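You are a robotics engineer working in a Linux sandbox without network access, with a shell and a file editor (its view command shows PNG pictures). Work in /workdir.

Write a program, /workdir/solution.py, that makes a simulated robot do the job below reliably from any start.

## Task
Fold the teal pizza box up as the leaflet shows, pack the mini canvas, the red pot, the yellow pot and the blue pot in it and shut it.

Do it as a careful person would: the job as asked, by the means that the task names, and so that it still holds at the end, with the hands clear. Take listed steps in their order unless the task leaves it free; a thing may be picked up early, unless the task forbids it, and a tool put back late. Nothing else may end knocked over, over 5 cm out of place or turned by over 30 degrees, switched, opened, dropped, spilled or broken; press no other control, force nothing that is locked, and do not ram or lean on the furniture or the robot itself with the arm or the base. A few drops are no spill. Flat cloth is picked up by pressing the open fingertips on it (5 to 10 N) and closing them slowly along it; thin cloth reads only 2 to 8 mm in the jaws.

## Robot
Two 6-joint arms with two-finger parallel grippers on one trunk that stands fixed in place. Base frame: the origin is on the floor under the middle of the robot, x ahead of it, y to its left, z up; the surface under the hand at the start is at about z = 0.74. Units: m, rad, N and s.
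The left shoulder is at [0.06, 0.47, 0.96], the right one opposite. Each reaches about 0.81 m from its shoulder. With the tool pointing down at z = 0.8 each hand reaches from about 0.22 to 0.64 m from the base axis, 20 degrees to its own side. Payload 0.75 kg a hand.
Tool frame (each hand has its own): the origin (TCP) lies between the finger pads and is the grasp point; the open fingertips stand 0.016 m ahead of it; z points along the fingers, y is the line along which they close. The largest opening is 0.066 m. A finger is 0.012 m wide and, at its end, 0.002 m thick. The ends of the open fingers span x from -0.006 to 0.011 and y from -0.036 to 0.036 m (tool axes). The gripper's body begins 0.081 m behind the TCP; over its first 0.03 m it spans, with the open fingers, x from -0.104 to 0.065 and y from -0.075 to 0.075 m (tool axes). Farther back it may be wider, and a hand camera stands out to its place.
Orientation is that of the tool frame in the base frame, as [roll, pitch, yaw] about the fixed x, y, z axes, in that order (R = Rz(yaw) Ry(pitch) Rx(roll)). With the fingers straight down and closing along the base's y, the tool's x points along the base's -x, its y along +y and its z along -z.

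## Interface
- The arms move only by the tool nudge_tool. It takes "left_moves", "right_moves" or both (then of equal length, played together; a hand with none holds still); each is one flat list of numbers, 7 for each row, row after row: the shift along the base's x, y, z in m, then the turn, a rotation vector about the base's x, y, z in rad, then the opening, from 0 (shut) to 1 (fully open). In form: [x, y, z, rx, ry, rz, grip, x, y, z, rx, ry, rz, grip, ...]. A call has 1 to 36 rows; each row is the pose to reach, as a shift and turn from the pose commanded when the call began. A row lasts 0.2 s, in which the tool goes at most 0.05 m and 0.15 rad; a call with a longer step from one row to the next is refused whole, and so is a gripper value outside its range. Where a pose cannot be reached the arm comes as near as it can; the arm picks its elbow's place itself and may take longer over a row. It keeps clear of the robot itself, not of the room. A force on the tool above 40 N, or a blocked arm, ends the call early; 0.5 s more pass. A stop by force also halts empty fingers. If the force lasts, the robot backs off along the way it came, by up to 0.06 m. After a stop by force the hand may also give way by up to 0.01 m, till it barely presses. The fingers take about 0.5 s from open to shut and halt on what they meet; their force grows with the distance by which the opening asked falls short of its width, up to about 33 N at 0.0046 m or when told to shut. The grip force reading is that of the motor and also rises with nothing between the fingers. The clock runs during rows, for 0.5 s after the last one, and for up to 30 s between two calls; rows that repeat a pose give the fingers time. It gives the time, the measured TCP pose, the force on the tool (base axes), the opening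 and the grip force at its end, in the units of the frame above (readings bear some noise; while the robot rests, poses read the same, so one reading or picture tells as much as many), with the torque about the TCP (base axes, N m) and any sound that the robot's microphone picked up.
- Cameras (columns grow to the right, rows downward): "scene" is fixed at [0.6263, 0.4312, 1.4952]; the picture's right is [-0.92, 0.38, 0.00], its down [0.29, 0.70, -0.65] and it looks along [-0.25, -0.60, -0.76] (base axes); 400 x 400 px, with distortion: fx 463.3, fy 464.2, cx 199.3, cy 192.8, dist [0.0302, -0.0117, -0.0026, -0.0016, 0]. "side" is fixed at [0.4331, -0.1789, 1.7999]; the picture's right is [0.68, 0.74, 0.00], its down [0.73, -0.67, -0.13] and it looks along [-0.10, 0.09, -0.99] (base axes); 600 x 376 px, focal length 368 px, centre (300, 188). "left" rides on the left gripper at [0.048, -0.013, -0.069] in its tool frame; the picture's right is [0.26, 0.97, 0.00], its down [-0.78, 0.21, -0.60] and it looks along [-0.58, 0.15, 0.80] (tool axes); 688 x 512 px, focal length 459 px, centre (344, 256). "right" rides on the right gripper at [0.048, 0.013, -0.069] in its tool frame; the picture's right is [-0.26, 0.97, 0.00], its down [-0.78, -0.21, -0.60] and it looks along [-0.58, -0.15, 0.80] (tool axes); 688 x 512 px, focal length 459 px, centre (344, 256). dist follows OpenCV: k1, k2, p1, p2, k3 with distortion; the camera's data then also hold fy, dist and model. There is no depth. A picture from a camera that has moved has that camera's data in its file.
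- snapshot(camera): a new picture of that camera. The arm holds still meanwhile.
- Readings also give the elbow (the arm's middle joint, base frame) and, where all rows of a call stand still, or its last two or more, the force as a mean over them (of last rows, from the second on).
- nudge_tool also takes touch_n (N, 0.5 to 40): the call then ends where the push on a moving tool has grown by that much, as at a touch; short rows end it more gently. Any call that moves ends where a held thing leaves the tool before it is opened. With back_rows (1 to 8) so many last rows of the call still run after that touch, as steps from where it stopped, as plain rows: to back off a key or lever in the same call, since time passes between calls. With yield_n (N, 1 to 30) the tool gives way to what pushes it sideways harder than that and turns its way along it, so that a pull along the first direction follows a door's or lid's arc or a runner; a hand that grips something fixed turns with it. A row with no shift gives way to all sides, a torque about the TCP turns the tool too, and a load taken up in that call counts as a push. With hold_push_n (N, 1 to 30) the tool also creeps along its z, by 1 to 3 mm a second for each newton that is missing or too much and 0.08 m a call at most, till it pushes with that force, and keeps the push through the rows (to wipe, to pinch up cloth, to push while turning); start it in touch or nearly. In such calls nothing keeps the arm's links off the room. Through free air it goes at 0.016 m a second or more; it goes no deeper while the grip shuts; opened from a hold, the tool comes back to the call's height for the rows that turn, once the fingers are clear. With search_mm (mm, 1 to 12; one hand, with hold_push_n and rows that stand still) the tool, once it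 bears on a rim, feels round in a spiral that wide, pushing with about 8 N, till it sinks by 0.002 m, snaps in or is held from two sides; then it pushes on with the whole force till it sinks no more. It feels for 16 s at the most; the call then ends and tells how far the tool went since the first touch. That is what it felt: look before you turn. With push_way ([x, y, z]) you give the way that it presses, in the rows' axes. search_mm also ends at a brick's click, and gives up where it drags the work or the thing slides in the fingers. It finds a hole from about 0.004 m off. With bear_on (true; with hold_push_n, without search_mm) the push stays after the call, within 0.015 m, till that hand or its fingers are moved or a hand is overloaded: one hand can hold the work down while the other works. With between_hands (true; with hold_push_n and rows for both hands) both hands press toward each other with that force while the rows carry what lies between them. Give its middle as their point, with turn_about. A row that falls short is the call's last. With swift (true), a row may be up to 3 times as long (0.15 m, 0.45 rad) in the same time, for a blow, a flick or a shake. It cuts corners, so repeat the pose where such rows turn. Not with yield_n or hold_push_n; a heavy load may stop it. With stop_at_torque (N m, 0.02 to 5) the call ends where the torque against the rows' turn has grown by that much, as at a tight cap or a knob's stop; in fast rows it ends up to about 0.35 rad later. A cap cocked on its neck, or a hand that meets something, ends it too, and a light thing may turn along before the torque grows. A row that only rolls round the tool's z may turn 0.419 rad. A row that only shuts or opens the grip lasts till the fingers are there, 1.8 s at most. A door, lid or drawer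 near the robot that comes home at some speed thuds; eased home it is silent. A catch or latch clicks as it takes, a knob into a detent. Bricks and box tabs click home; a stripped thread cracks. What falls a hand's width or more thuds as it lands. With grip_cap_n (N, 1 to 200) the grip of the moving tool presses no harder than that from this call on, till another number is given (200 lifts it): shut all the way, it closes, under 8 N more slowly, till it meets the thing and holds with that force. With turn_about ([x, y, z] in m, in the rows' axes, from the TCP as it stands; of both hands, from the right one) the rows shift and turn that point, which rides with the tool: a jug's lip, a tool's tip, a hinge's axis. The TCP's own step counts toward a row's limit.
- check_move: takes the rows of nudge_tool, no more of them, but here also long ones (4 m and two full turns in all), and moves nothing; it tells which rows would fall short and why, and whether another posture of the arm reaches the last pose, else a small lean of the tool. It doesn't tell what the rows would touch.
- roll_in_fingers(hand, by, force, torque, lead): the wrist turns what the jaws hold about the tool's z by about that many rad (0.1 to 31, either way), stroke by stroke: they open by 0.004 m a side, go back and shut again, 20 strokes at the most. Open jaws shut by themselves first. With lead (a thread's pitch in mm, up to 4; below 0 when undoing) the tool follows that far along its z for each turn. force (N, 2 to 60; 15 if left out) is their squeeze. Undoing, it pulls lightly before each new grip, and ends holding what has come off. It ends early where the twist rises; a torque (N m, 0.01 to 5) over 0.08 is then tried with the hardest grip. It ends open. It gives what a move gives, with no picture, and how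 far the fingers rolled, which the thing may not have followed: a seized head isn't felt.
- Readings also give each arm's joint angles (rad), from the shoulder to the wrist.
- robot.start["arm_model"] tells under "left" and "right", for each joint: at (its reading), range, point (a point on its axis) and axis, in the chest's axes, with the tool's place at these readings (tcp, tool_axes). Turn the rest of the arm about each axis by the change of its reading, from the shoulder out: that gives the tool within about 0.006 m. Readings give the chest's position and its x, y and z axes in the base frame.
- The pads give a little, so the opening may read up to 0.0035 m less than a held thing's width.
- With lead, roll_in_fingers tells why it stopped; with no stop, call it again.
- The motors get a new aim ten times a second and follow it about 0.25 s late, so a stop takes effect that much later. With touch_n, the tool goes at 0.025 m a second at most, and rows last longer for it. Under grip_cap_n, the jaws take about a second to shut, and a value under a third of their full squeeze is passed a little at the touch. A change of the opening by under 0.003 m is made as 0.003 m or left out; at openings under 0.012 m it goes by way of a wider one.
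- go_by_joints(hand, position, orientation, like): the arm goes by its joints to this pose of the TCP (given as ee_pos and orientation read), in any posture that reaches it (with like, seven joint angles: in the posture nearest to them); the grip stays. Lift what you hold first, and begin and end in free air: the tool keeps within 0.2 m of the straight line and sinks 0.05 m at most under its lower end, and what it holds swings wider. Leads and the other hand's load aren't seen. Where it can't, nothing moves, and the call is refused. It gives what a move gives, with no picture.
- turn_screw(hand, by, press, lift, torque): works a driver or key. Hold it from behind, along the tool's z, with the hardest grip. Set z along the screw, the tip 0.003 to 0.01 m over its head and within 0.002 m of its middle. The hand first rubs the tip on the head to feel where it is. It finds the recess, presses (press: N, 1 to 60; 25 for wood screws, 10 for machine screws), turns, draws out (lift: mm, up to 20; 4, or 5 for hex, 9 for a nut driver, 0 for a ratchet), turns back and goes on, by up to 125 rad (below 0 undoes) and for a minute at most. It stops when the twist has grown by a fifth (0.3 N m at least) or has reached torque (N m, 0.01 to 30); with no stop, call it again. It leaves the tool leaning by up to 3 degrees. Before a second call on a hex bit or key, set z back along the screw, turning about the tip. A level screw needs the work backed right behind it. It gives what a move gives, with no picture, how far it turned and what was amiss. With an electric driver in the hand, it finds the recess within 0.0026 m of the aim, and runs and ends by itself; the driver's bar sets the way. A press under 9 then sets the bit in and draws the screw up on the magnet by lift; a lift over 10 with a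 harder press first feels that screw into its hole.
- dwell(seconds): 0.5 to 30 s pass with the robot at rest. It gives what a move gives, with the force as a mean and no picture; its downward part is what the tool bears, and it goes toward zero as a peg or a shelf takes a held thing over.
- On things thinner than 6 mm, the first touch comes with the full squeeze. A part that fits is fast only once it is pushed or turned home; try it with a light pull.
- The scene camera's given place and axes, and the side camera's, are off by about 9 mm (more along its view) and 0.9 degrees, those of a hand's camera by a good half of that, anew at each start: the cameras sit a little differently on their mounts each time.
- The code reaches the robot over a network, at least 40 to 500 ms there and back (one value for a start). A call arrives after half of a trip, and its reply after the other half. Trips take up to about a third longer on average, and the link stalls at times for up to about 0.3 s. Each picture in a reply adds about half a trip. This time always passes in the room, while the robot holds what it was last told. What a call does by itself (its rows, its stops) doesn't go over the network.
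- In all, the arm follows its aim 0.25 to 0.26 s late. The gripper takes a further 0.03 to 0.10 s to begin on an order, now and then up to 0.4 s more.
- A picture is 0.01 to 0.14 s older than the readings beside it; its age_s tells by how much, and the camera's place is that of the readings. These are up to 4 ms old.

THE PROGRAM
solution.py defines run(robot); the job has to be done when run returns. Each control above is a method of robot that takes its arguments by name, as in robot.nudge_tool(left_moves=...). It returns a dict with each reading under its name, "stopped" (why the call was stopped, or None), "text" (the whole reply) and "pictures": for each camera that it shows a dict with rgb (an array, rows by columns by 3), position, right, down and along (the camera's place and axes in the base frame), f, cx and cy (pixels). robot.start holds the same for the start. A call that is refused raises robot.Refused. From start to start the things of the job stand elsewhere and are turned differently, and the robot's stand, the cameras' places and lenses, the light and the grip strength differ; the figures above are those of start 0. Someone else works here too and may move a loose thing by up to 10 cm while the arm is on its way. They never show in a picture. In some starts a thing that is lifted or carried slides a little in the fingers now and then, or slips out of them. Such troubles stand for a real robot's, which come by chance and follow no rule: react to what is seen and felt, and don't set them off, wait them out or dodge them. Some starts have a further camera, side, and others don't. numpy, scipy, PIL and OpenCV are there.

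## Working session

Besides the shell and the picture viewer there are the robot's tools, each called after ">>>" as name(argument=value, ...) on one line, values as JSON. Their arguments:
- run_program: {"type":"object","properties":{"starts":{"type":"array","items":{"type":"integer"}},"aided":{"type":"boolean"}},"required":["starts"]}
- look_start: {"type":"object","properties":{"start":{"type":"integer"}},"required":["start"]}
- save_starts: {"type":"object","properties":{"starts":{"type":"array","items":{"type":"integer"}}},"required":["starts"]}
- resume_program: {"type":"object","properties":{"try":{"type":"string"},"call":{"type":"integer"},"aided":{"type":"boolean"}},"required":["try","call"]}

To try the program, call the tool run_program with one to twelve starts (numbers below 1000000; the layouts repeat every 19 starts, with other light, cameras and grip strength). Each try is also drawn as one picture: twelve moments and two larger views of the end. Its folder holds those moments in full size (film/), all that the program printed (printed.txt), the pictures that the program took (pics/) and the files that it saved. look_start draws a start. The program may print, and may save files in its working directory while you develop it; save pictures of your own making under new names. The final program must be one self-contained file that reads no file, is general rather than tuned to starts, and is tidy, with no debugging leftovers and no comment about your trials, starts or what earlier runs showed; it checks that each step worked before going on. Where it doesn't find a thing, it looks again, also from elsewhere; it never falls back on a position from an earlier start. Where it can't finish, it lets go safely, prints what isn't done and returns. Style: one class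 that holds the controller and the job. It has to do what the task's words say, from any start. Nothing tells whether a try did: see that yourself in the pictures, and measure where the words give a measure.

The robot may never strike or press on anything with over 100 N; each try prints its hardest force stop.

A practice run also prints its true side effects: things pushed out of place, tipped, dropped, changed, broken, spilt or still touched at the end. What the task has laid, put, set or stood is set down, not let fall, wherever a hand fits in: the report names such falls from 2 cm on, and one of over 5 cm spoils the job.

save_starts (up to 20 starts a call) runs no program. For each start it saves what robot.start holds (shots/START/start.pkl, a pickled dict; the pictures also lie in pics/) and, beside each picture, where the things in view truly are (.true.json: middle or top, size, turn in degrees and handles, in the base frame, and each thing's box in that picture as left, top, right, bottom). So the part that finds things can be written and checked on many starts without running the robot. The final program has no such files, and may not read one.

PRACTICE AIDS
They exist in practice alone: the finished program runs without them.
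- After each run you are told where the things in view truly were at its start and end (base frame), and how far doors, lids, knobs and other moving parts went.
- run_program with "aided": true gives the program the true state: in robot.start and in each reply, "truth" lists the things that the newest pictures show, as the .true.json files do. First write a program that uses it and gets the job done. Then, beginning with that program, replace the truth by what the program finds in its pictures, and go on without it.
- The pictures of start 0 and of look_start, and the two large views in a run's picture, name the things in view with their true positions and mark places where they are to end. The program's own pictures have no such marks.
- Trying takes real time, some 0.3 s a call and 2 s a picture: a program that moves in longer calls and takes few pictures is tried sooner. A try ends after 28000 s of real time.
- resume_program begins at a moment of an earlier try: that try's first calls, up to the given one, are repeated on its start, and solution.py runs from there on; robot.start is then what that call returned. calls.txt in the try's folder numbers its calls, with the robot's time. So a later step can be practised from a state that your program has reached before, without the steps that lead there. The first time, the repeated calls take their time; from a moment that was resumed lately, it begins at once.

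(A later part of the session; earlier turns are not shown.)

```bash
cd /workdir; ls; wc -l src/*.py; cat mk.sh; cat solution.py
```

```text
__pycache__
cal.py
cal17.py
chk.py
cover.py
darkev.py
dev0.py
dev1.py
dev2.py
dev3.py
dev4.py
dev5.py
dev6.py
ed.py
err.py
fing.py
fitfing.py
flatfit.py
fric.py
jd.py
job.py
lg.sh
ls.py
mk.sh
mock.py
mos.py
pics
plan.py
potdata.py
potev.py
potv.py
reach.py
rep.py
runs
shots
solution.py
src
start0
sv.py
t.py
top.py
ut.py
v
vv.py
  479 src/a_head.py
  241 src/b_ctrl.py
  279 src/c_see.py
  133 src/d_look.py
  191 src/e_things.py
  453 src/f_fold.py
  132 src/g_end.py
 1908 total
cd /workdir; cat src/*.py > job.py
import os,sys; sys.path.insert(0,'/workdir')
os.environ['OMP_NUM_THREADS']=os.environ['OPENBLAS_NUM_THREADS']='1'
from jd import *
def run(robot):
    self=s=Dev(robot,(66,86,138)); name='left side'
    hand, outward = 'right', PANELS[name].outward
    inner = outward * (SIDE_HINGE - 7) + Y * (55 - 15 * outward[0])
    level, wide = -2.5, 65.0
    def aim(roll, span, grip=None, push=20, height=4.5, yaw=0, inward=0):
        turn = spin(Z, yaw) @ tool(-90, roll, bearing(-outward))
        lever = 14 * turn[:3, 2] - np.sign(turn[:3, 1] @ outward) * turn[:3, 1] * span / 2
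        torque = np.clip((roll - level - 1.5) / 4, 0, 1) * np.cross(lever, -push * Z)
        return self.finger_at(inner + height * Z, turn, -outward, span, grip and max(grip, 0), force=-push * Z-inward*outward, torque=torque)
    def arc(start, end, *spans, **load):
        return [aim(roll, *spans, **load) for roll in np.linspace(start, end, int(abs(end - start) / 5) + 2)[1:]]
    off=s.box_place()-s.tb()[:3]
    for cap,push,dl,top,inset in ((13,28,0,15,7),(16,32,.7,15,10),(13,28,-.8,15,10),(7,20,0,15,7),(10,20,0,13,7),(10,20,0,13.5,7),(10,20,0,14,7),(10,20,0,15,7)):
        roll=level+dl; span=53+inset; inner = outward * (SIDE_HINGE - inset) + Y * 70
        self.move(hand,aim(roll,wide,push=0,height=10)); s.frame=laid(s.tb()[:3]+off)
        self.move(hand,aim(roll,wide,push=0,height=10),aim(roll,wide,push=2,height=5),aim(roll,wide,push=push),step=6)
        s.log('try',cap,push,dl,top,inset)
        self.move(hand, aim(roll, span, span - 9,push=push), wait=3, grip_cap_n=cap)
        span=self.width(hand); s.log('  tq',np.round(s.reading['right_torque']@s.frame[:3,:3],2),np.round(s.reading['right_wrist_force']@s.frame[:3,:3],1))
        for t in (6,10,12,top):
            now=span - 7 * (1 - cos(t))
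            self.move(hand,aim(roll+t,now,now-9,push=push),turn=4.6); s.log('    ',t,round(np.degrees(np.arcsin((np.linalg.inv(s.frame)@s.tip(hand))[2,1])),1),s.tr[name]['now'],np.round(s.reading['right_torque']@s.frame[:3,:3],2),np.round(s.reading['right_wrist_force']@s.frame[:3,:3],1))
        if self.squeeze(hand)>3:
            print('held',cap,push,dl,top); span=self.width(hand)
            self.move(hand, *arc(roll + top, roll+4, span, span - 9),*(aim(roll+4, now, push=12) for now in np.linspace(span, wide, 4)[1:]),*arc(roll+4, level + 1, wide))
            s.log('rest',s.tr[name]['now'])
            if s.tr[name]['now']>2: break
        else: self.move(hand, *[aim(roll + top, span, wide, push=12)] * 2,*arc(roll + top, roll + 8, span, wide, push=12), aim(roll + 8, wide), *arc(roll + 8, level + 1, wide))
```

```bash
cd /workdir; cat src/a_head.py src/b_ctrl.py
```

```text
"""Fold a pizza box from its flat blank, pack a canvas and three pots in it and shut it.

Lengths are in mm, forces in N and angles in degrees; only the arms' joint angles are in rad.
Poses are 4 x 4 matrices. The box frame lies under the middle of the base panel, with y toward
the lid. The tip frame has the tool's axes and lies midway between the ends of the fingers.

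One Kalman filter holds the errors of the arms and cameras, the pose of the box and the angles
of its creases. Every picture updates it by fitting the edges of a jointed model of the blank.
"""
import re
from collections import namedtuple
from contextlib import suppress
from functools import partial
from itertools import cycle, islice
from types import SimpleNamespace

import cv2
import numpy as np
from scipy.spatial.distance import cdist
from scipy.spatial.transform import Rotation

X, Y, Z = np.eye(3)
TABLE = 740.0


# ------------------------------------------------------------------------------- geometry

def shift(vector):
    """Translation by a vector, or by each of an array of vectors."""
    vector = np.asarray(vector, float)
    pose = np.tile(np.eye(4), vector.shape[:-1] + (1, 1))
    pose[..., :3, 3] = vector
    return pose


def spin(axis, angle=1.0):
    """Rotation about an axis by an angle, or by a rotation vector; takes arrays too."""
    vector = np.asarray(angle, float)[..., None] * axis
    pose = shift(np.zeros(vector.shape))
    turns = Rotation.from_rotvec(vector.reshape(-1, 3), degrees=True)
    pose[..., :3, :3] = turns.as_matrix().reshape(vector.shape + (3,))
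    return pose


def rigid(six):
    """Pose from a shift and a rotation vector."""
    return shift(six[..., :3]) @ spin(six[..., 3:])


def about(point, axis, angle):
    """Rotation about a line through a point."""
    return shift(point) @ spin(axis, angle) @ shift(-np.asarray(point, float))


def carry(pose, points):
    """Points moved by a pose. An array of poses gives one set of points for each."""
    moved = np.asarray(points, float) @ np.swapaxes(pose[..., :3, :3], -1, -2)
    return moved + (pose[:3, 3] if pose.ndim == 2 else pose[..., None, :3, 3])


def difference(start, end):
    """Shift and rotation vector that lead from one pose to another, in the outer axes."""
    turn = Rotation.from_matrix(end[:3, :3] @ start[:3, :3].T).as_rotvec(degrees=True)
    return end[:3, 3] - start[:3, 3], turn


def between(start, end, part):
    """The pose so far along the straight way from one pose to another."""
    offset, turn = difference(start, end)
    return shift(start[:3, 3] + offset * part) @ spin(turn, part) @ shift(-start[:3, 3]) @ start


def sin(angle):
    return np.sin(np.radians(angle))


def cos(angle):
    return np.cos(np.radians(angle))


def heading(angle):
    """Level unit vector that points this way."""
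    return np.array([cos(angle), sin(angle), 0.0])


def bearing(vector):
    """The way a vector points, seen from above."""
    return np.degrees(np.arctan2(vector[1], vector[0]))


def wrap(angle):
    return (angle + 180) % 360 - 180


def length(vectors):
    return np.linalg.norm(vectors, axis=-1)


def inside(polygon, point, margin=0.0):
    """Whether a point, seen from above, lies so far inside a polygon."""
    return cv2.pointPolygonTest(np.float32(polygon), (float(point[0]), float(point[1])), True) >= margin


def laid(place):
    """Pose on the table from x, y and a turn; takes an array of places too."""
    place = np.asarray(place, float)
    return shift(place * (1, 1, 0) + TABLE * Z) @ spin(Z, place[..., 2])


def gap(points, others):
    """Least distance between two sets of points, seen from above."""
    return cdist(np.atleast_2d(points)[:, :2], others[:, :2]).min()


def tool(look, lean=0.0, behind=0.0):
    """Fingers down, the camera looking along `look`, the wrist leaning toward `behind`."""
    return spin(np.cross(Z, heading(behind)), lean) @ spin(Z, look) @ spin(Y, 180)


def jaws(point, pointing, closing):
    """Pose of the tips at a point, from the way the fingers point and the line they close along."""
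    pose = shift(point)
    pose[:3, :3] = np.c_[np.cross(closing, pointing), closing, pointing]
    return pose


# ------------------------------------------------------------------------------- the robot

SIDE = {'left': -1, 'right': 1}
OTHER = {'left': 'right', 'right': 'left'}
SHOULDER = {hand: np.array([60.0, -470.0 * side, 960.0]) for hand, side in SIDE.items()}
UPPER_ARM, ELBOW_BEND, FOREARM, WRIST_TO_TCP = 305.8, 0.1956, 300.1, 199.8
JOINT_LOW = np.array([-3.05, -1.81, 0.25, -3.05, 0.05, -3.05])
JOINT_HIGH = np.array([3.05, 1.22, 3.10, 3.05, 2.19, 3.05])
JOINT_STIFFNESS = np.array([43, 265, 227, 10, 37, 10]) * 1000.0
OPEN = 66.0
TIP = shift((4.0, 0.0, 14.7))
CAMERA_MOUNT = {
    hand: np.array([[-0.2556 * side, -0.7757, -0.5768, 48.0],
                    [0.9668, -0.2050 * side, -0.1527 * side, 12.6 * side],
                    [0.0, -0.5968, 0.8024, -70.0],
                    [0.0, 0.0, 0.0, 1.0]]) for hand, side in SIDE.items()}
# Outline of one finger as its camera sees it, in the tip frame, y counted outward from its pad.
FINGER = np.array([(14.5, 19.5, -45), (4.8, 0.8, 0), (4.8, 0.3, 0), (-4.8, 0.3, 0), (-13.1, 0.3, -45)])

# Top and front of the beam that carries the arms and overhangs the table.
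BEAM = [np.vstack([np.linspace((195, -600, 835), (195, 600, 835), 40),
                   np.linspace((x, 600, z), (x, -600, z), 40)]) for x, z in ((-200, 835), (195, 785))]
SIGHT = 28.0  # how far ahead of the fingers' line the camera sees past their ends
REST = {hand: np.array([310.0, -270.0 * side, 970.0]) for hand, side in SIDE.items()}
# Where the tips may hover: in front of the robot's beam and short of the back of the table.
AIRSPACE = [(260, 450), (540, 450), (540, -220), (350, -420), (260, -420)]

# A waypoint: pose of the tip frame, opening (None keeps it) and the wrench to exert there.
Aim = namedtuple('Aim', 'pose opening wrench', defaults=(None, np.zeros(6)))


def arm_frames(hand, joints):
    """The frames of the six joints and of the TCP; takes an array of postures too."""
    side, q = SIDE[hand], np.moveaxis(np.degrees(joints), -1, 0)
    bend = np.degrees(ELBOW_BEND)
    frames = [shift(SHOULDER[hand]) @ spin(Z, side * q[0])]
    for link in (spin(Y, q[1] + bend), shift(UPPER_ARM * Z) @ spin(Y, q[2] - bend),
                 shift(FOREARM * Z) @ spin(Z, side * q[3]), spin(Y, q[4]), spin(Z, side * q[5]),
                 shift(WRIST_TO_TCP * Z)):
        frames.append(frames[-1] @ link)
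    return frames


def arm_joints(hand, tcp):
    """The elbow-up posture for a pose of the TCP, or None if it lies too far away."""
    side = SIDE[hand]
    wrist = tcp[:3, 3] - WRIST_TO_TCP * tcp[:3, 2] - SHOULDER[hand]
    fold = (wrist @ wrist - UPPER_ARM ** 2 - FOREARM ** 2) / (2 * UPPER_ARM * FOREARM)
    if fold > 1:
        return None
    swing, elbow = np.arctan2(wrist[1], wrist[0]), np.arccos(fold)
    upper = (np.arctan2(length(wrist[:2]), wrist[2])
             - np.arctan2(FOREARM * np.sin(elbow), UPPER_ARM + FOREARM * fold))
    rest = (spin(Z, np.degrees(swing)) @ spin(Y, np.degrees(upper + elbow))).T @ tcp
    return np.array([side * swing, upper - ELBOW_BEND, elbow + ELBOW_BEND,
                     side * np.arctan2(rest[1, 2], rest[0, 2]), np.arccos(min(rest[2, 2], 1)),
                     side * np.arctan2(rest[2, 1], -rest[2, 0])])


def joint_lag(hand, joints, wrench=np.zeros(6)):
    """How far the joints trail their command under gravity and a wrench on the TCP,
    and how much further friction holds them back."""
    frames = arm_frames(hand, joints)
    axes = np.array([frame[:3, k] for frame, k in zip(frames, (2, 1, 1, 2, 1, 2))])
    axes *= np.array([SIDE[hand], 1, 1, SIDE[hand], 1, SIDE[hand]])[:, None]
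    origins = np.array([frame[:3, 3] for frame in frames[:6]])
    shoulder, elbow, wrist = origins[1:4]

    def torque(point, force):
        return (np.cross(point - origins, force) * axes).sum(1)

    weight = (torque(0.3 * shoulder + 0.7 * elbow, -7.8 * Z) * (np.arange(6) <= 1)
              + torque((elbow + wrist) / 2, -6.9 * Z) * (np.arange(6) <= 2)
              + torque(wrist + 80 * frames[5][:3, 2], -7.8 * Z)) / 1000
    sag = (np.array([0, 3.9, 0, 0, 0.5, 0]) + np.array([0, 2.3, 2.9, 14, 17, 0]) * weight) / 1000
    give = (torque(frames[6][:3, 3], wrench[:3]) + axes @ wrench[3:]) / JOINT_STIFFNESS
    friction = np.array([5, 3.5 + 1.1 * abs(weight[1]), 7.5, 2.5, 2.3, 4.6]) / 1000
    return give - sag, friction


def within_hand(points, opening, margin):
    """Which of these points of the tip frame lie within a margin of the fingers or the gripper."""
    x, y, depth = np.moveaxis(points * (1, 1, -1), -1, 0)
    fingers = (depth > -margin) & (abs(x) < 6 + depth / 4 + margin) & (abs(y) < opening / 2 + 0.42 * depth + margin)
    body = (depth > 95 - margin) & (abs(x + 23) < 85 + margin) & (abs(y) < 75 + margin)
    return (fingers & (depth < 95) | body) & (depth < 260)


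def finger_outline(opening, side):
    """Corners of one finger's outline in the tip frame."""
    return (FINGER + Y * opening / 2) * (1, side, 1)


# ------------------------------------------------------------------------------- the blank

# A panel turns about the line through `hinge`, lifting the edge that lies `outward` of it.
Panel = namedtuple('Panel', 'parent hinge outward outline')
HALF_CARD = 1.4
SIDE_HINGE, EAR_HINGE, END_HINGE, WALL, ROOF, WING_HINGE, LID = 86.5, 88.3, 91.5, 51.3, 6.9, 82.0, 173.1


def blank_panels():
    """The panels of the flat blank in the box frame, each after the one it hangs on."""
    def both(half):
        return half + [(-x, y) for x, y in reversed(half)]

    panels = {
        'base': Panel(None, None, None, both([(86.5, -91.5), (86.5, 91.5)])),
        'front wall': Panel('base', -91.5 * Y, -Y, both([(87.8, -142.5), (87.8, -91.5)])),
        'wall top': Panel('front wall', -142.5 * Y, -Y, both([(83.5, -149.4), (83.5, -142.5)])),
        'inner wall': Panel('wall top', -149.4 * Y, -Y, both(
            [(30, -199), (31, -201.7), (63, -201.7), (64, -199), (81, -199), (83.4, -149.4)])),
        'back wall': Panel('base', 91.5 * Y, Y, both([(86.5, 91.5), (86.5, 142.8)])),
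        'lid': Panel('back wall', 142.8 * Y, Y, both([(82.3, 142.8), (82.3, 315.9)])),
        'flap': Panel('lid', 315.9 * Y, Y, both([(77.5, 315.9), (65.5, 358)]))}
    side = [(86.5, -88.3), (137.8, -88.3), (137.8, 88.3), (86.5, 88.3)]
    ear = [(89.5, 88.3), (136, 88.3), (136, 127.5), (126, 148), (89.5, 148)]
    wing = [(82.3, 150.5), (90, 152), (100, 158.5), (108, 168), (125, 198.5), (125, 293), (82.3, 312)]
    for name, x in (('left', -1), ('right', 1)):
        panels[f'{name} side'] = Panel('base', SIDE_HINGE * x * X, x * X, np.multiply(side, (x, 1)))
        panels[f'{name} wing'] = Panel('lid', WING_HINGE * x * X, x * X, np.multiply(wing, (x, 1)))
        for end, y in (('front', -1), ('back', 1)):
            panels[f'{name} {end} ear'] = Panel(f'{name} side', EAR_HINGE * y * Y, y * Y,
                                                np.multiply(ear, (x, y)))
    return panels


PANELS = blank_panels()
SLOTS = [np.multiply([(29, -86.5), (65.7, -86.5), (65.7, -82), (29, -82)], (x, 1)) for x in (-1, 1)]
CHART_CORNER, CHART_SCALE = np.array([-150, -215]), 4


def blank_chart():
    """Raster of the flat blank that holds each panel's number, and -1 where there is no card."""
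    chart = np.full((590 * CHART_SCALE, 300 * CHART_SCALE), -1, np.int16)
    shapes = [(k, panel.outline) for k, panel in enumerate(PANELS.values())]
    for number, outline in shapes + [(-1, slot) for slot in SLOTS]:
        cv2.fillPoly(chart, [np.int32(np.round((outline - CHART_CORNER) * CHART_SCALE))], number)
    return chart


CHART = blank_chart()


def panel_at(points):
    """Number of the panel at points of the flat blank."""
    cells = np.clip((points[..., :2] - CHART_CORNER) * CHART_SCALE + 0.5, 0, np.flip(CHART.shape) - 1)
    return CHART[cells[..., 1].astype(int), cells[..., 0].astype(int)]


def blank_edges(spacing):
    """Points along all edges of the panels, with their outward normals and panel numbers."""
    rings = [(k, np.array(panel.outline, float), 1) for k, panel in enumerate(PANELS.values())]
    rows = []
    for number, ring, sense in rings + [(0, slot, -1) for slot in SLOTS]:
        sense *= np.sign(cv2.contourArea(np.float32(ring), oriented=True))
        for start, end in zip(ring, np.roll(ring, -1, 0)):
            count = round(length(end - start) / spacing)
            normal = sense * np.cross([*(end - start), 0], Z) / length(end - start)
            rows += [(*(start + (end - start) * (k + 0.5) / count), 0, *normal, number)
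                     for k in range(count)]
    rows = np.array(rows)
    points, normals = rows[:, :3], rows[:, 3:6]
    return SimpleNamespace(points=points, normals=normals, panel=rows[:, 6].astype(int),
                           cut=panel_at(points + normals) < 0)


def blank_dots(spacing):
    """An even grid of points on the flat blank, with their panel numbers."""
    x, y = np.mgrid[-135:136:spacing, -195:356:spacing].reshape(2, -1)
    points = np.c_[x, y, 0 * x].astype(float)
    points = points[panel_at(points) >= 0]
    return SimpleNamespace(points=points, panel=panel_at(points))


def blank_rings(spacing):
    """Each panel's outline with corners added, so that it can be drawn from close by."""
    rings = []
    for panel in PANELS.values():
        ring = np.c_[panel.outline, np.zeros(len(panel.outline))]
        rings.append(np.vstack([np.linspace(start, end, int(length(end - start) / spacing) + 1, False)
                                for start, end in zip(ring, np.roll(ring, -1, 0))]))
    return rings


EDGES, DOTS, RINGS = blank_edges(4), blank_dots(15), blank_rings(40)

# Layout of the filter's state. A hand has six joint offsets, a shift of its shoulder and the
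# error of its camera's mount; a fixed camera has the error of its pose. JITTER is the part of
# the error that belongs to one picture alone. BOX holds x, y, z, two tilts and the turn.
ERRORS = {'left': slice(0, 15), 'right': slice(15, 30), 'scene': slice(30, 36), 'side': slice(36, 42)}
JITTER, BOX, PLACE, LEVEL = slice(42, 48), slice(48, 54), [48, 49, 53], slice(50, 53)
CREASE = {name: 54 + k for k, name in enumerate(list(PANELS)[1:])}
STATE_SIZE = 54 + len(CREASE)


def box_pose(states):
    box = states[..., BOX]
    return shift(box[..., :3]) @ spin(Z, box[..., 5]) @ spin(X, box[..., 3]) @ spin(Y, box[..., 4])


def panel_poses(states):
    """For each panel, the pose that takes its middle plane from the flat blank into the room."""
    poses = {'base': box_pose(states) @ shift(HALF_CARD * Z)}
    for name, index in CREASE.items():
        panel = PANELS[name]
        poses[name] = poses[panel.parent] @ about(panel.hinge, np.cross(panel.outward, Z),
                                                  states[..., index])
    return np.stack(list(poses.values()), -3)
< truncated lines 336-431 >
def spot_canvas(top, usable):
    """Find the painting and its turn in a top view with 1 mm to the pixel."""
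    red, green, blue = np.moveaxis(cv2.GaussianBlur(top, (0, 0), 1), -1, 0)
    tints = np.stack([(blue - green) / (blue + green + 8), (red - green) / (red + green + 8)], -1)
    tints = cv2.copyMakeBorder(tints, 50, 50, 50, 50, cv2.BORDER_REPLICATE)
    low, size, turns = np.zeros(2, int), usable.shape, np.arange(0, 360, 12)
    for scale in (2, 1):
        rows, columns = (slice(start, start + span + 100, scale) for start, span in zip(low, size))
        scores = []
        for turn in turns:
            pattern, mask = canvas_pattern(turn, scale)
            score = cv2.matchTemplate(tints[rows, columns], pattern, cv2.TM_CCOEFF_NORMED, mask=mask)
            here = usable[rows, columns][:score.shape[0], :score.shape[1]]
            scores.append(np.where(abs(score) <= 1, score, 0) * here)
        best, *cell = np.unravel_index(np.argmax(scores), np.shape(scores))
        peak, turn = low + np.array(cell) * scale, turns[best]
        low, size, turns = np.maximum(peak - 4, 0), (9, 9), turn + np.arange(-12, 13, 2)
    return np.max(scores) / 0.72, peak, turn


# ------------------------------------------------------------------------------- the workplace

# Places of the box (x, y, turn) at which both arms can do each part of the job.
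FOR_SIDES, FOR_FRONT, FOR_LID, FOR_PACKING = (400, -70, 168), (370, -30, 180), (390, -10, 165), (410, 20, 165)
# Between these places the lid swings past the robot's pillar without touching it.
DETOUR = (395, -240, 25), (395, -240, 92)
# The part of the room that is table however the robot stands to it.
SURELY_TABLE = [(285, -430), (285, -12), (595, 250), (680, 165), (680, -120), (400, -430)]
# The part of it in which a hand that presses on the blank keeps off the leaflet.
PRESSABLE = [(285, -420), (285, -12), (500, 165), (570, 165), (570, -230), (390, -420)]
# Views that cover the table: the hand, the point it looks at and the way it looks.
OUTLOOKS = [('left', 480, 300, -100), ('left', 310, 300, -70), ('left', 520, -20, -60), ('left', 500, 290, 0),
            ('left', 640, 150, -10), ('left', 400, 380, 20), ('left', 400, 60, -70), ('left', 250, 340, -130),
            ('right', 550, -70, 10), ('left', 520, 130, -20), ('right', 400, -180, -30)]
# Points on the small panels, where a fingertip can steer the flat blank.
HANDLES = np.array([(side * x, y, 0.0) for side in (-1, 1) for x, y in (
    (45, -175), (112, -118), (112, -60), (112, 0), (112, 60), (112, 118), (35, 117), (103, 240), (40, 336))])

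FRONT_EDGE = -93 * Y
FLAP_GRIP = jaws(328 * Y, -Y, Z)
BACK_OFF, OVER_WALL = 80.0, 62.0
# Where in the box each thing goes, clear of the walls by the width of a finger.
BERTHS = {'mini canvas': (27, 30), 'red pot': (-36, 36), 'yellow pot': (-34, -38), 'blue pot': (34, -42)}


class Setback(Exception):
    """A move or a step did not go as planned; it may be tried again."""


class PizzaBoxJob:
    """The controller of the two arms, their eyes and the job."""

    def __init__(self, robot):
        self.robot = robot
        self.reading = robot.start
        self.sounds = ''
        self.mean = np.zeros(STATE_SIZE)
        self.cov = np.zeros((STATE_SIZE, STATE_SIZE))
        for camera, place in ERRORS.items():
            arm = [0.03] * 6 + [3] * 3 + [5] * 3 + [0.5] * 3
            self.assume(place, 0, arm if camera in SIDE else [9, 9, 16, 0.9, 0.9, 0.9])
        self.frame = np.eye(4)
        self.arms = {hand: SimpleNamespace(opening=OPEN, busy=False, unload=None, sighted=False, backdrop=-1.0)
                     for hand in SIDE}
        for hand in SIDE:
            self.lose_track(hand)
        self.places, self.first_places, self.outlooks = {}, [], cycle(OUTLOOKS)
        self.suspicions = []

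    # --------------------------------------------------------------------------- controller

    def call(self, control, **arguments):
        """Use one of the robot's controls and keep its readings and sounds."""
        try:
            reply = getattr(self.robot, control)(**arguments)
        except self.robot.Refused as refusal:
            raise Setback(f'{control} was refused: {refusal}') from None
        if 'left_ee_pos' in reply:
            self.reading = reply
        self.sounds += ' '.join(re.findall(r'heard:.*', reply['text']))
        return reply

    def joints(self, hand):
        return np.delete(self.reading[f'{hand}_joint angles'], 2)

    def width(self, hand):
        return self.reading[f'{hand}_opening'] * 1000

    def squeeze(self, hand):
        return self.reading[f'{hand}_finger_force']

    def tcp(self, hand, joints, states):
        """Where the TCP truly is at these joint readings."""
        errors = states[..., ERRORS[hand]]
        return shift(errors[..., 6:9]) @ arm_frames(hand, joints + errors[..., :6])[-1]

    def tip(self, hand):
        """Where the tip frame is now."""
        return self.tcp(hand, self.joints(hand), self.mean) @ TIP

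    def goal(self, hand):
        """Where the tip frame was last sent."""
        return self.tcp(hand, self.arms[hand].joints, self.mean) @ TIP

    def posture(self, hand, pose, margin=0.0):
        """The joint readings that bring the tip frame to a pose, or None."""
        errors = self.mean[ERRORS[hand]]
        joints = arm_joints(hand, shift(-errors[6:9]) @ pose @ np.linalg.inv(TIP))
        if joints is None:
            return None
        joints = joints - errors[:6]
        inside = (joints > JOINT_LOW + margin).all() and (joints < JOINT_HIGH - margin).all()
        return joints if inside else None

    def reaches(self, hand, *poses):
        return all(self.posture(hand, pose, 0.04) is not None for pose in poses)

    def need_posture(self, hand, pose):
        joints = self.posture(hand, pose)
        if joints is None:
            raise Setback(f'the {hand} hand does not reach {pose[:3, 3].round()}')
        return joints

    def unloaded(self, hand, joints):
        """The command under which the joints rest at these readings."""
        return arm_frames(hand, joints + joint_lag(hand, joints)[0])[-1]

    def lose_track(self, hand):
        """Carry on from the readings: at the start and after any stop the command isn't known."""
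        arm = self.arms[hand]
        arm.joints = self.joints(hand)
        arm.sent = self.unloaded(hand, arm.joints)
        arm.sense, arm.bias, arm.wrench = np.zeros((3, 6))
        arm.adrift = True

    def anchor(self, hand):
        """In free air, set the command outright so that it is known again."""
        arm = self.arms[hand]
        tcp = self.unloaded(hand, arm.joints)
        self.call('go_by_joints', hand=hand, position=(tcp[:3, 3] / 1000).tolist(),
                  orientation=Rotation.from_matrix(tcp[:3, :3]).as_euler('xyz').tolist(),
                  like=np.insert(arm.joints, 2, 0).tolist())
        arm.sent, arm.adrift = tcp, False
        arm.sense, arm.bias = np.zeros((2, 6))

    def command(self, hand, joints, opening, wrench):
        """The row that takes the soft joints to these readings, against friction and load."""
        arm = self.arms[hand]
        travel = joints - arm.joints
        sense = np.clip(arm.sense + travel / 0.001, -1, 1)
        arm.bias = arm.bias * np.exp(-abs(travel) / 0.05) * (sense * arm.sense > 0)
        arm.joints, arm.sense, arm.opening, arm.wrench = joints, sense, opening, wrench
        lag, friction = joint_lag(hand, joints, wrench)
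        return arm_frames(hand, joints + lag + friction * sense + arm.bias)[-1], opening

    def send(self, rows, loaded=False, **options):
        """Play rows of (TCP command, opening). Only a loaded hand minds a slip from its grip."""
        count = len(next(iter(rows.values())))
        done = restarts = 0
        while done < count:
            batch, ends = self.batch({hand: rows[hand][done:] for hand in rows})
            moves = {}
            for hand, part in batch.items():
                steps = [(*difference(self.arms[hand].sent, pose), opening) for pose, opening in part]
                moves[f'{hand}_moves'] = np.ravel(
                    [(*offset / 1000, *np.radians(turn), np.clip(opening / OPEN, 0, 1))
                     for offset, turn, opening in steps]).tolist()
            stopped = self.call('nudge_tool', **moves, **options)['stopped']
            if not stopped:
                for hand, part in batch.items():
                    self.arms[hand].sent = part[-1][0]
                done += ends[-1]
            elif 'held thing' in stopped and not loaded and restarts < 8:
                for hand, arm in self.arms.items():
                    wanted, arm.sent, arm.adrift = arm.sent, self.unloaded(hand, self.joints(hand)), True
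                    if hand not in rows:
                        self.send({hand: [(wanted, arm.opening)]})
                row = re.search(r'row (\d+)', stopped)
                done += max(ends[min(int(row.group(1)), len(ends)) - 1] - 1, 0) if row else 0
                restarts += 1
            else:
                for hand in SIDE:
                    self.lose_track(hand)
                raise Setback(stopped)

    def batch(self, rows):
        """As many of the rows as go in one call, long steps split; and how many each completes."""
        batch, ends = {hand: [] for hand in rows}, []
        last = {hand: self.arms[hand].sent for hand in rows}
        for done, row in enumerate(zip(*rows.values())):
            steps = [difference(last[hand], pose) for hand, (pose, _) in zip(rows, row)]
            parts = int(max(max(length(offset) / 48, length(turn) / 8.4) for offset, turn in steps)) + 1
            for hand, (pose, opening) in zip(rows, row):
                batch[hand] += [(between(last[hand], pose, k / parts), opening) for k in range(1, parts + 1)]
                last[hand] = pose
            ends += [done] * (parts - 1) + [done + 1]
            if len(ends) >= 36:
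                break
        return {hand: part[:36] for hand, part in batch.items()}, ends[:36]

    def move_both(self, ways, step=25, turn=6, wait=0, **options):
        """Take hands through their aims together, along straight lines, so far in each row."""
        tracks = {hand: [] for hand in ways}
        last = {hand: Aim(self.goal(hand), self.arms[hand].opening, self.arms[hand].wrench) for hand in ways}
        for aims in zip(*ways.values()):
            aims = {hand: aim if aim.opening is not None else aim._replace(opening=last[hand].opening)
                    for hand, aim in zip(ways, aims)}
            count = 1
            for hand, aim in aims.items():
                offset, twist = difference(last[hand].pose, aim.pose)
                count = max(count, length(offset) / step, length(twist) / turn,
                            abs(aim.opening - last[hand].opening) / 23,
                            length(aim.wrench[:3] - last[hand].wrench[:3]) / 3)
            count = int(np.ceil(count - 1e-6))
            for hand, aim in aims.items():
                start = last[hand]
                for part in np.arange(1, count + 1) / count:
                    tracks[hand].append((self.need_posture(hand, between(start.pose, aim.pose, part)),
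                                         start.opening + (aim.opening - start.opening) * part,
                                         start.wrench + (aim.wrench - start.wrench) * part))
            last = aims
        self.send({hand: [self.command(hand, *point) for point in track + track[-1:] * wait]
                   for hand, track in tracks.items()}, **options)

    def move(self, hand, *aims, **options):
        self.move_both({hand: aims}, **options)

    def glide(self, hand, aim):
        """Go to an aim through free air, turning each joint evenly; over the box if it is in the way."""
        arm = self.arms[hand]
        if arm.adrift:
            self.anchor(hand)
        opening = arm.opening if aim.opening is None else aim.opening
        ends = self.goal(hand), aim.pose
        box, tracks = self.box_points(), []
        for height in (0, 130, 200, 270, 340):
            lifted = [self.posture(hand, shift((TABLE + height - pose[2, 3]) * Z) @ pose)
                      for pose in ends if pose[2, 3] < TABLE + height]
            stops = [arm.joints, *(joints for joints in lifted if joints is not None), self.need_posture(hand, aim.pose)]
            track = np.vstack([np.linspace(start, end, int(abs(end - start).max() / 0.1) + 2)[1:]
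                               for start, end in zip(stops, stops[1:])])
            seen = carry(np.linalg.inv(self.tcp(hand, track, self.mean) @ TIP), box)
            tracks.append((within_hand(seen, OPEN, 18).sum(), track))
        track = min(tracks, key=lambda option: option[0])[1]
        self.send({hand: [self.command(hand, joints, opening, aim.wrench) for joints in track]})

    def settle(self, *hands):
        """Make up what the joints still lack to their goal."""
        rows = {}
        for hand in hands:
            arm = self.arms[hand]
            if length(difference(self.tip(hand), self.goal(hand))[0]) > 1.2:
                lack = arm.joints - self.joints(hand)
                far, behind = abs(lack) > 0.0015, lack * arm.sense > 0.9 * abs(lack)
                arm.bias = np.where(far, np.where(behind, arm.bias + lack, 0), arm.bias)
                arm.sense = np.where(far, np.sign(lack), arm.sense)
                rows[hand] = [self.command(hand, arm.joints, arm.opening, arm.wrench)]
        if rows:
            self.send(rows)

    def rise(self, hand, height, opening=None, **options):
        """Ease off and go straight up, till the tips are at least so high over the table."""
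        pose = self.goal(hand)
        self.move(hand, Aim(shift(4 * Z) @ pose, opening),
                  Aim(shift(max(TABLE + height - pose[2, 3], 4) * Z) @ pose), **options)

    def pause(self, seconds):
        self.call('dwell', seconds=seconds)

    def at(self, point, turn, opening=None, force=(0, 0, 0), torque=(0, 0, 0)):
        """An aim that is given in the working frame."""
        axes = self.frame[:3, :3]
        return Aim(self.frame @ shift(point) @ turn, opening, np.r_[axes @ force, axes @ torque])

    def finger_at(self, point, turn, toward, opening, grip=None, **load):
        """An aim that puts the end of one finger, the one lying that way, on a point."""
        offset = np.sign(turn[:3, 1] @ toward) * turn[:3, 1] * opening / 2
        return self.at(point - offset, turn, opening if grip is None else grip, **load)

    def leaning(self, hand, points, look, limit=40):
        """The most upright turn of the tool with which the tips reach all these points, or None."""
        behind = bearing(SHOULDER[hand] - np.mean(points, 0))
        for lean in range(0, limit + 1, 5):
            turn = tool(look, lean, behind)
            if self.reaches(hand, *(shift(points) @ turn)):
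                return turn
        return None
```

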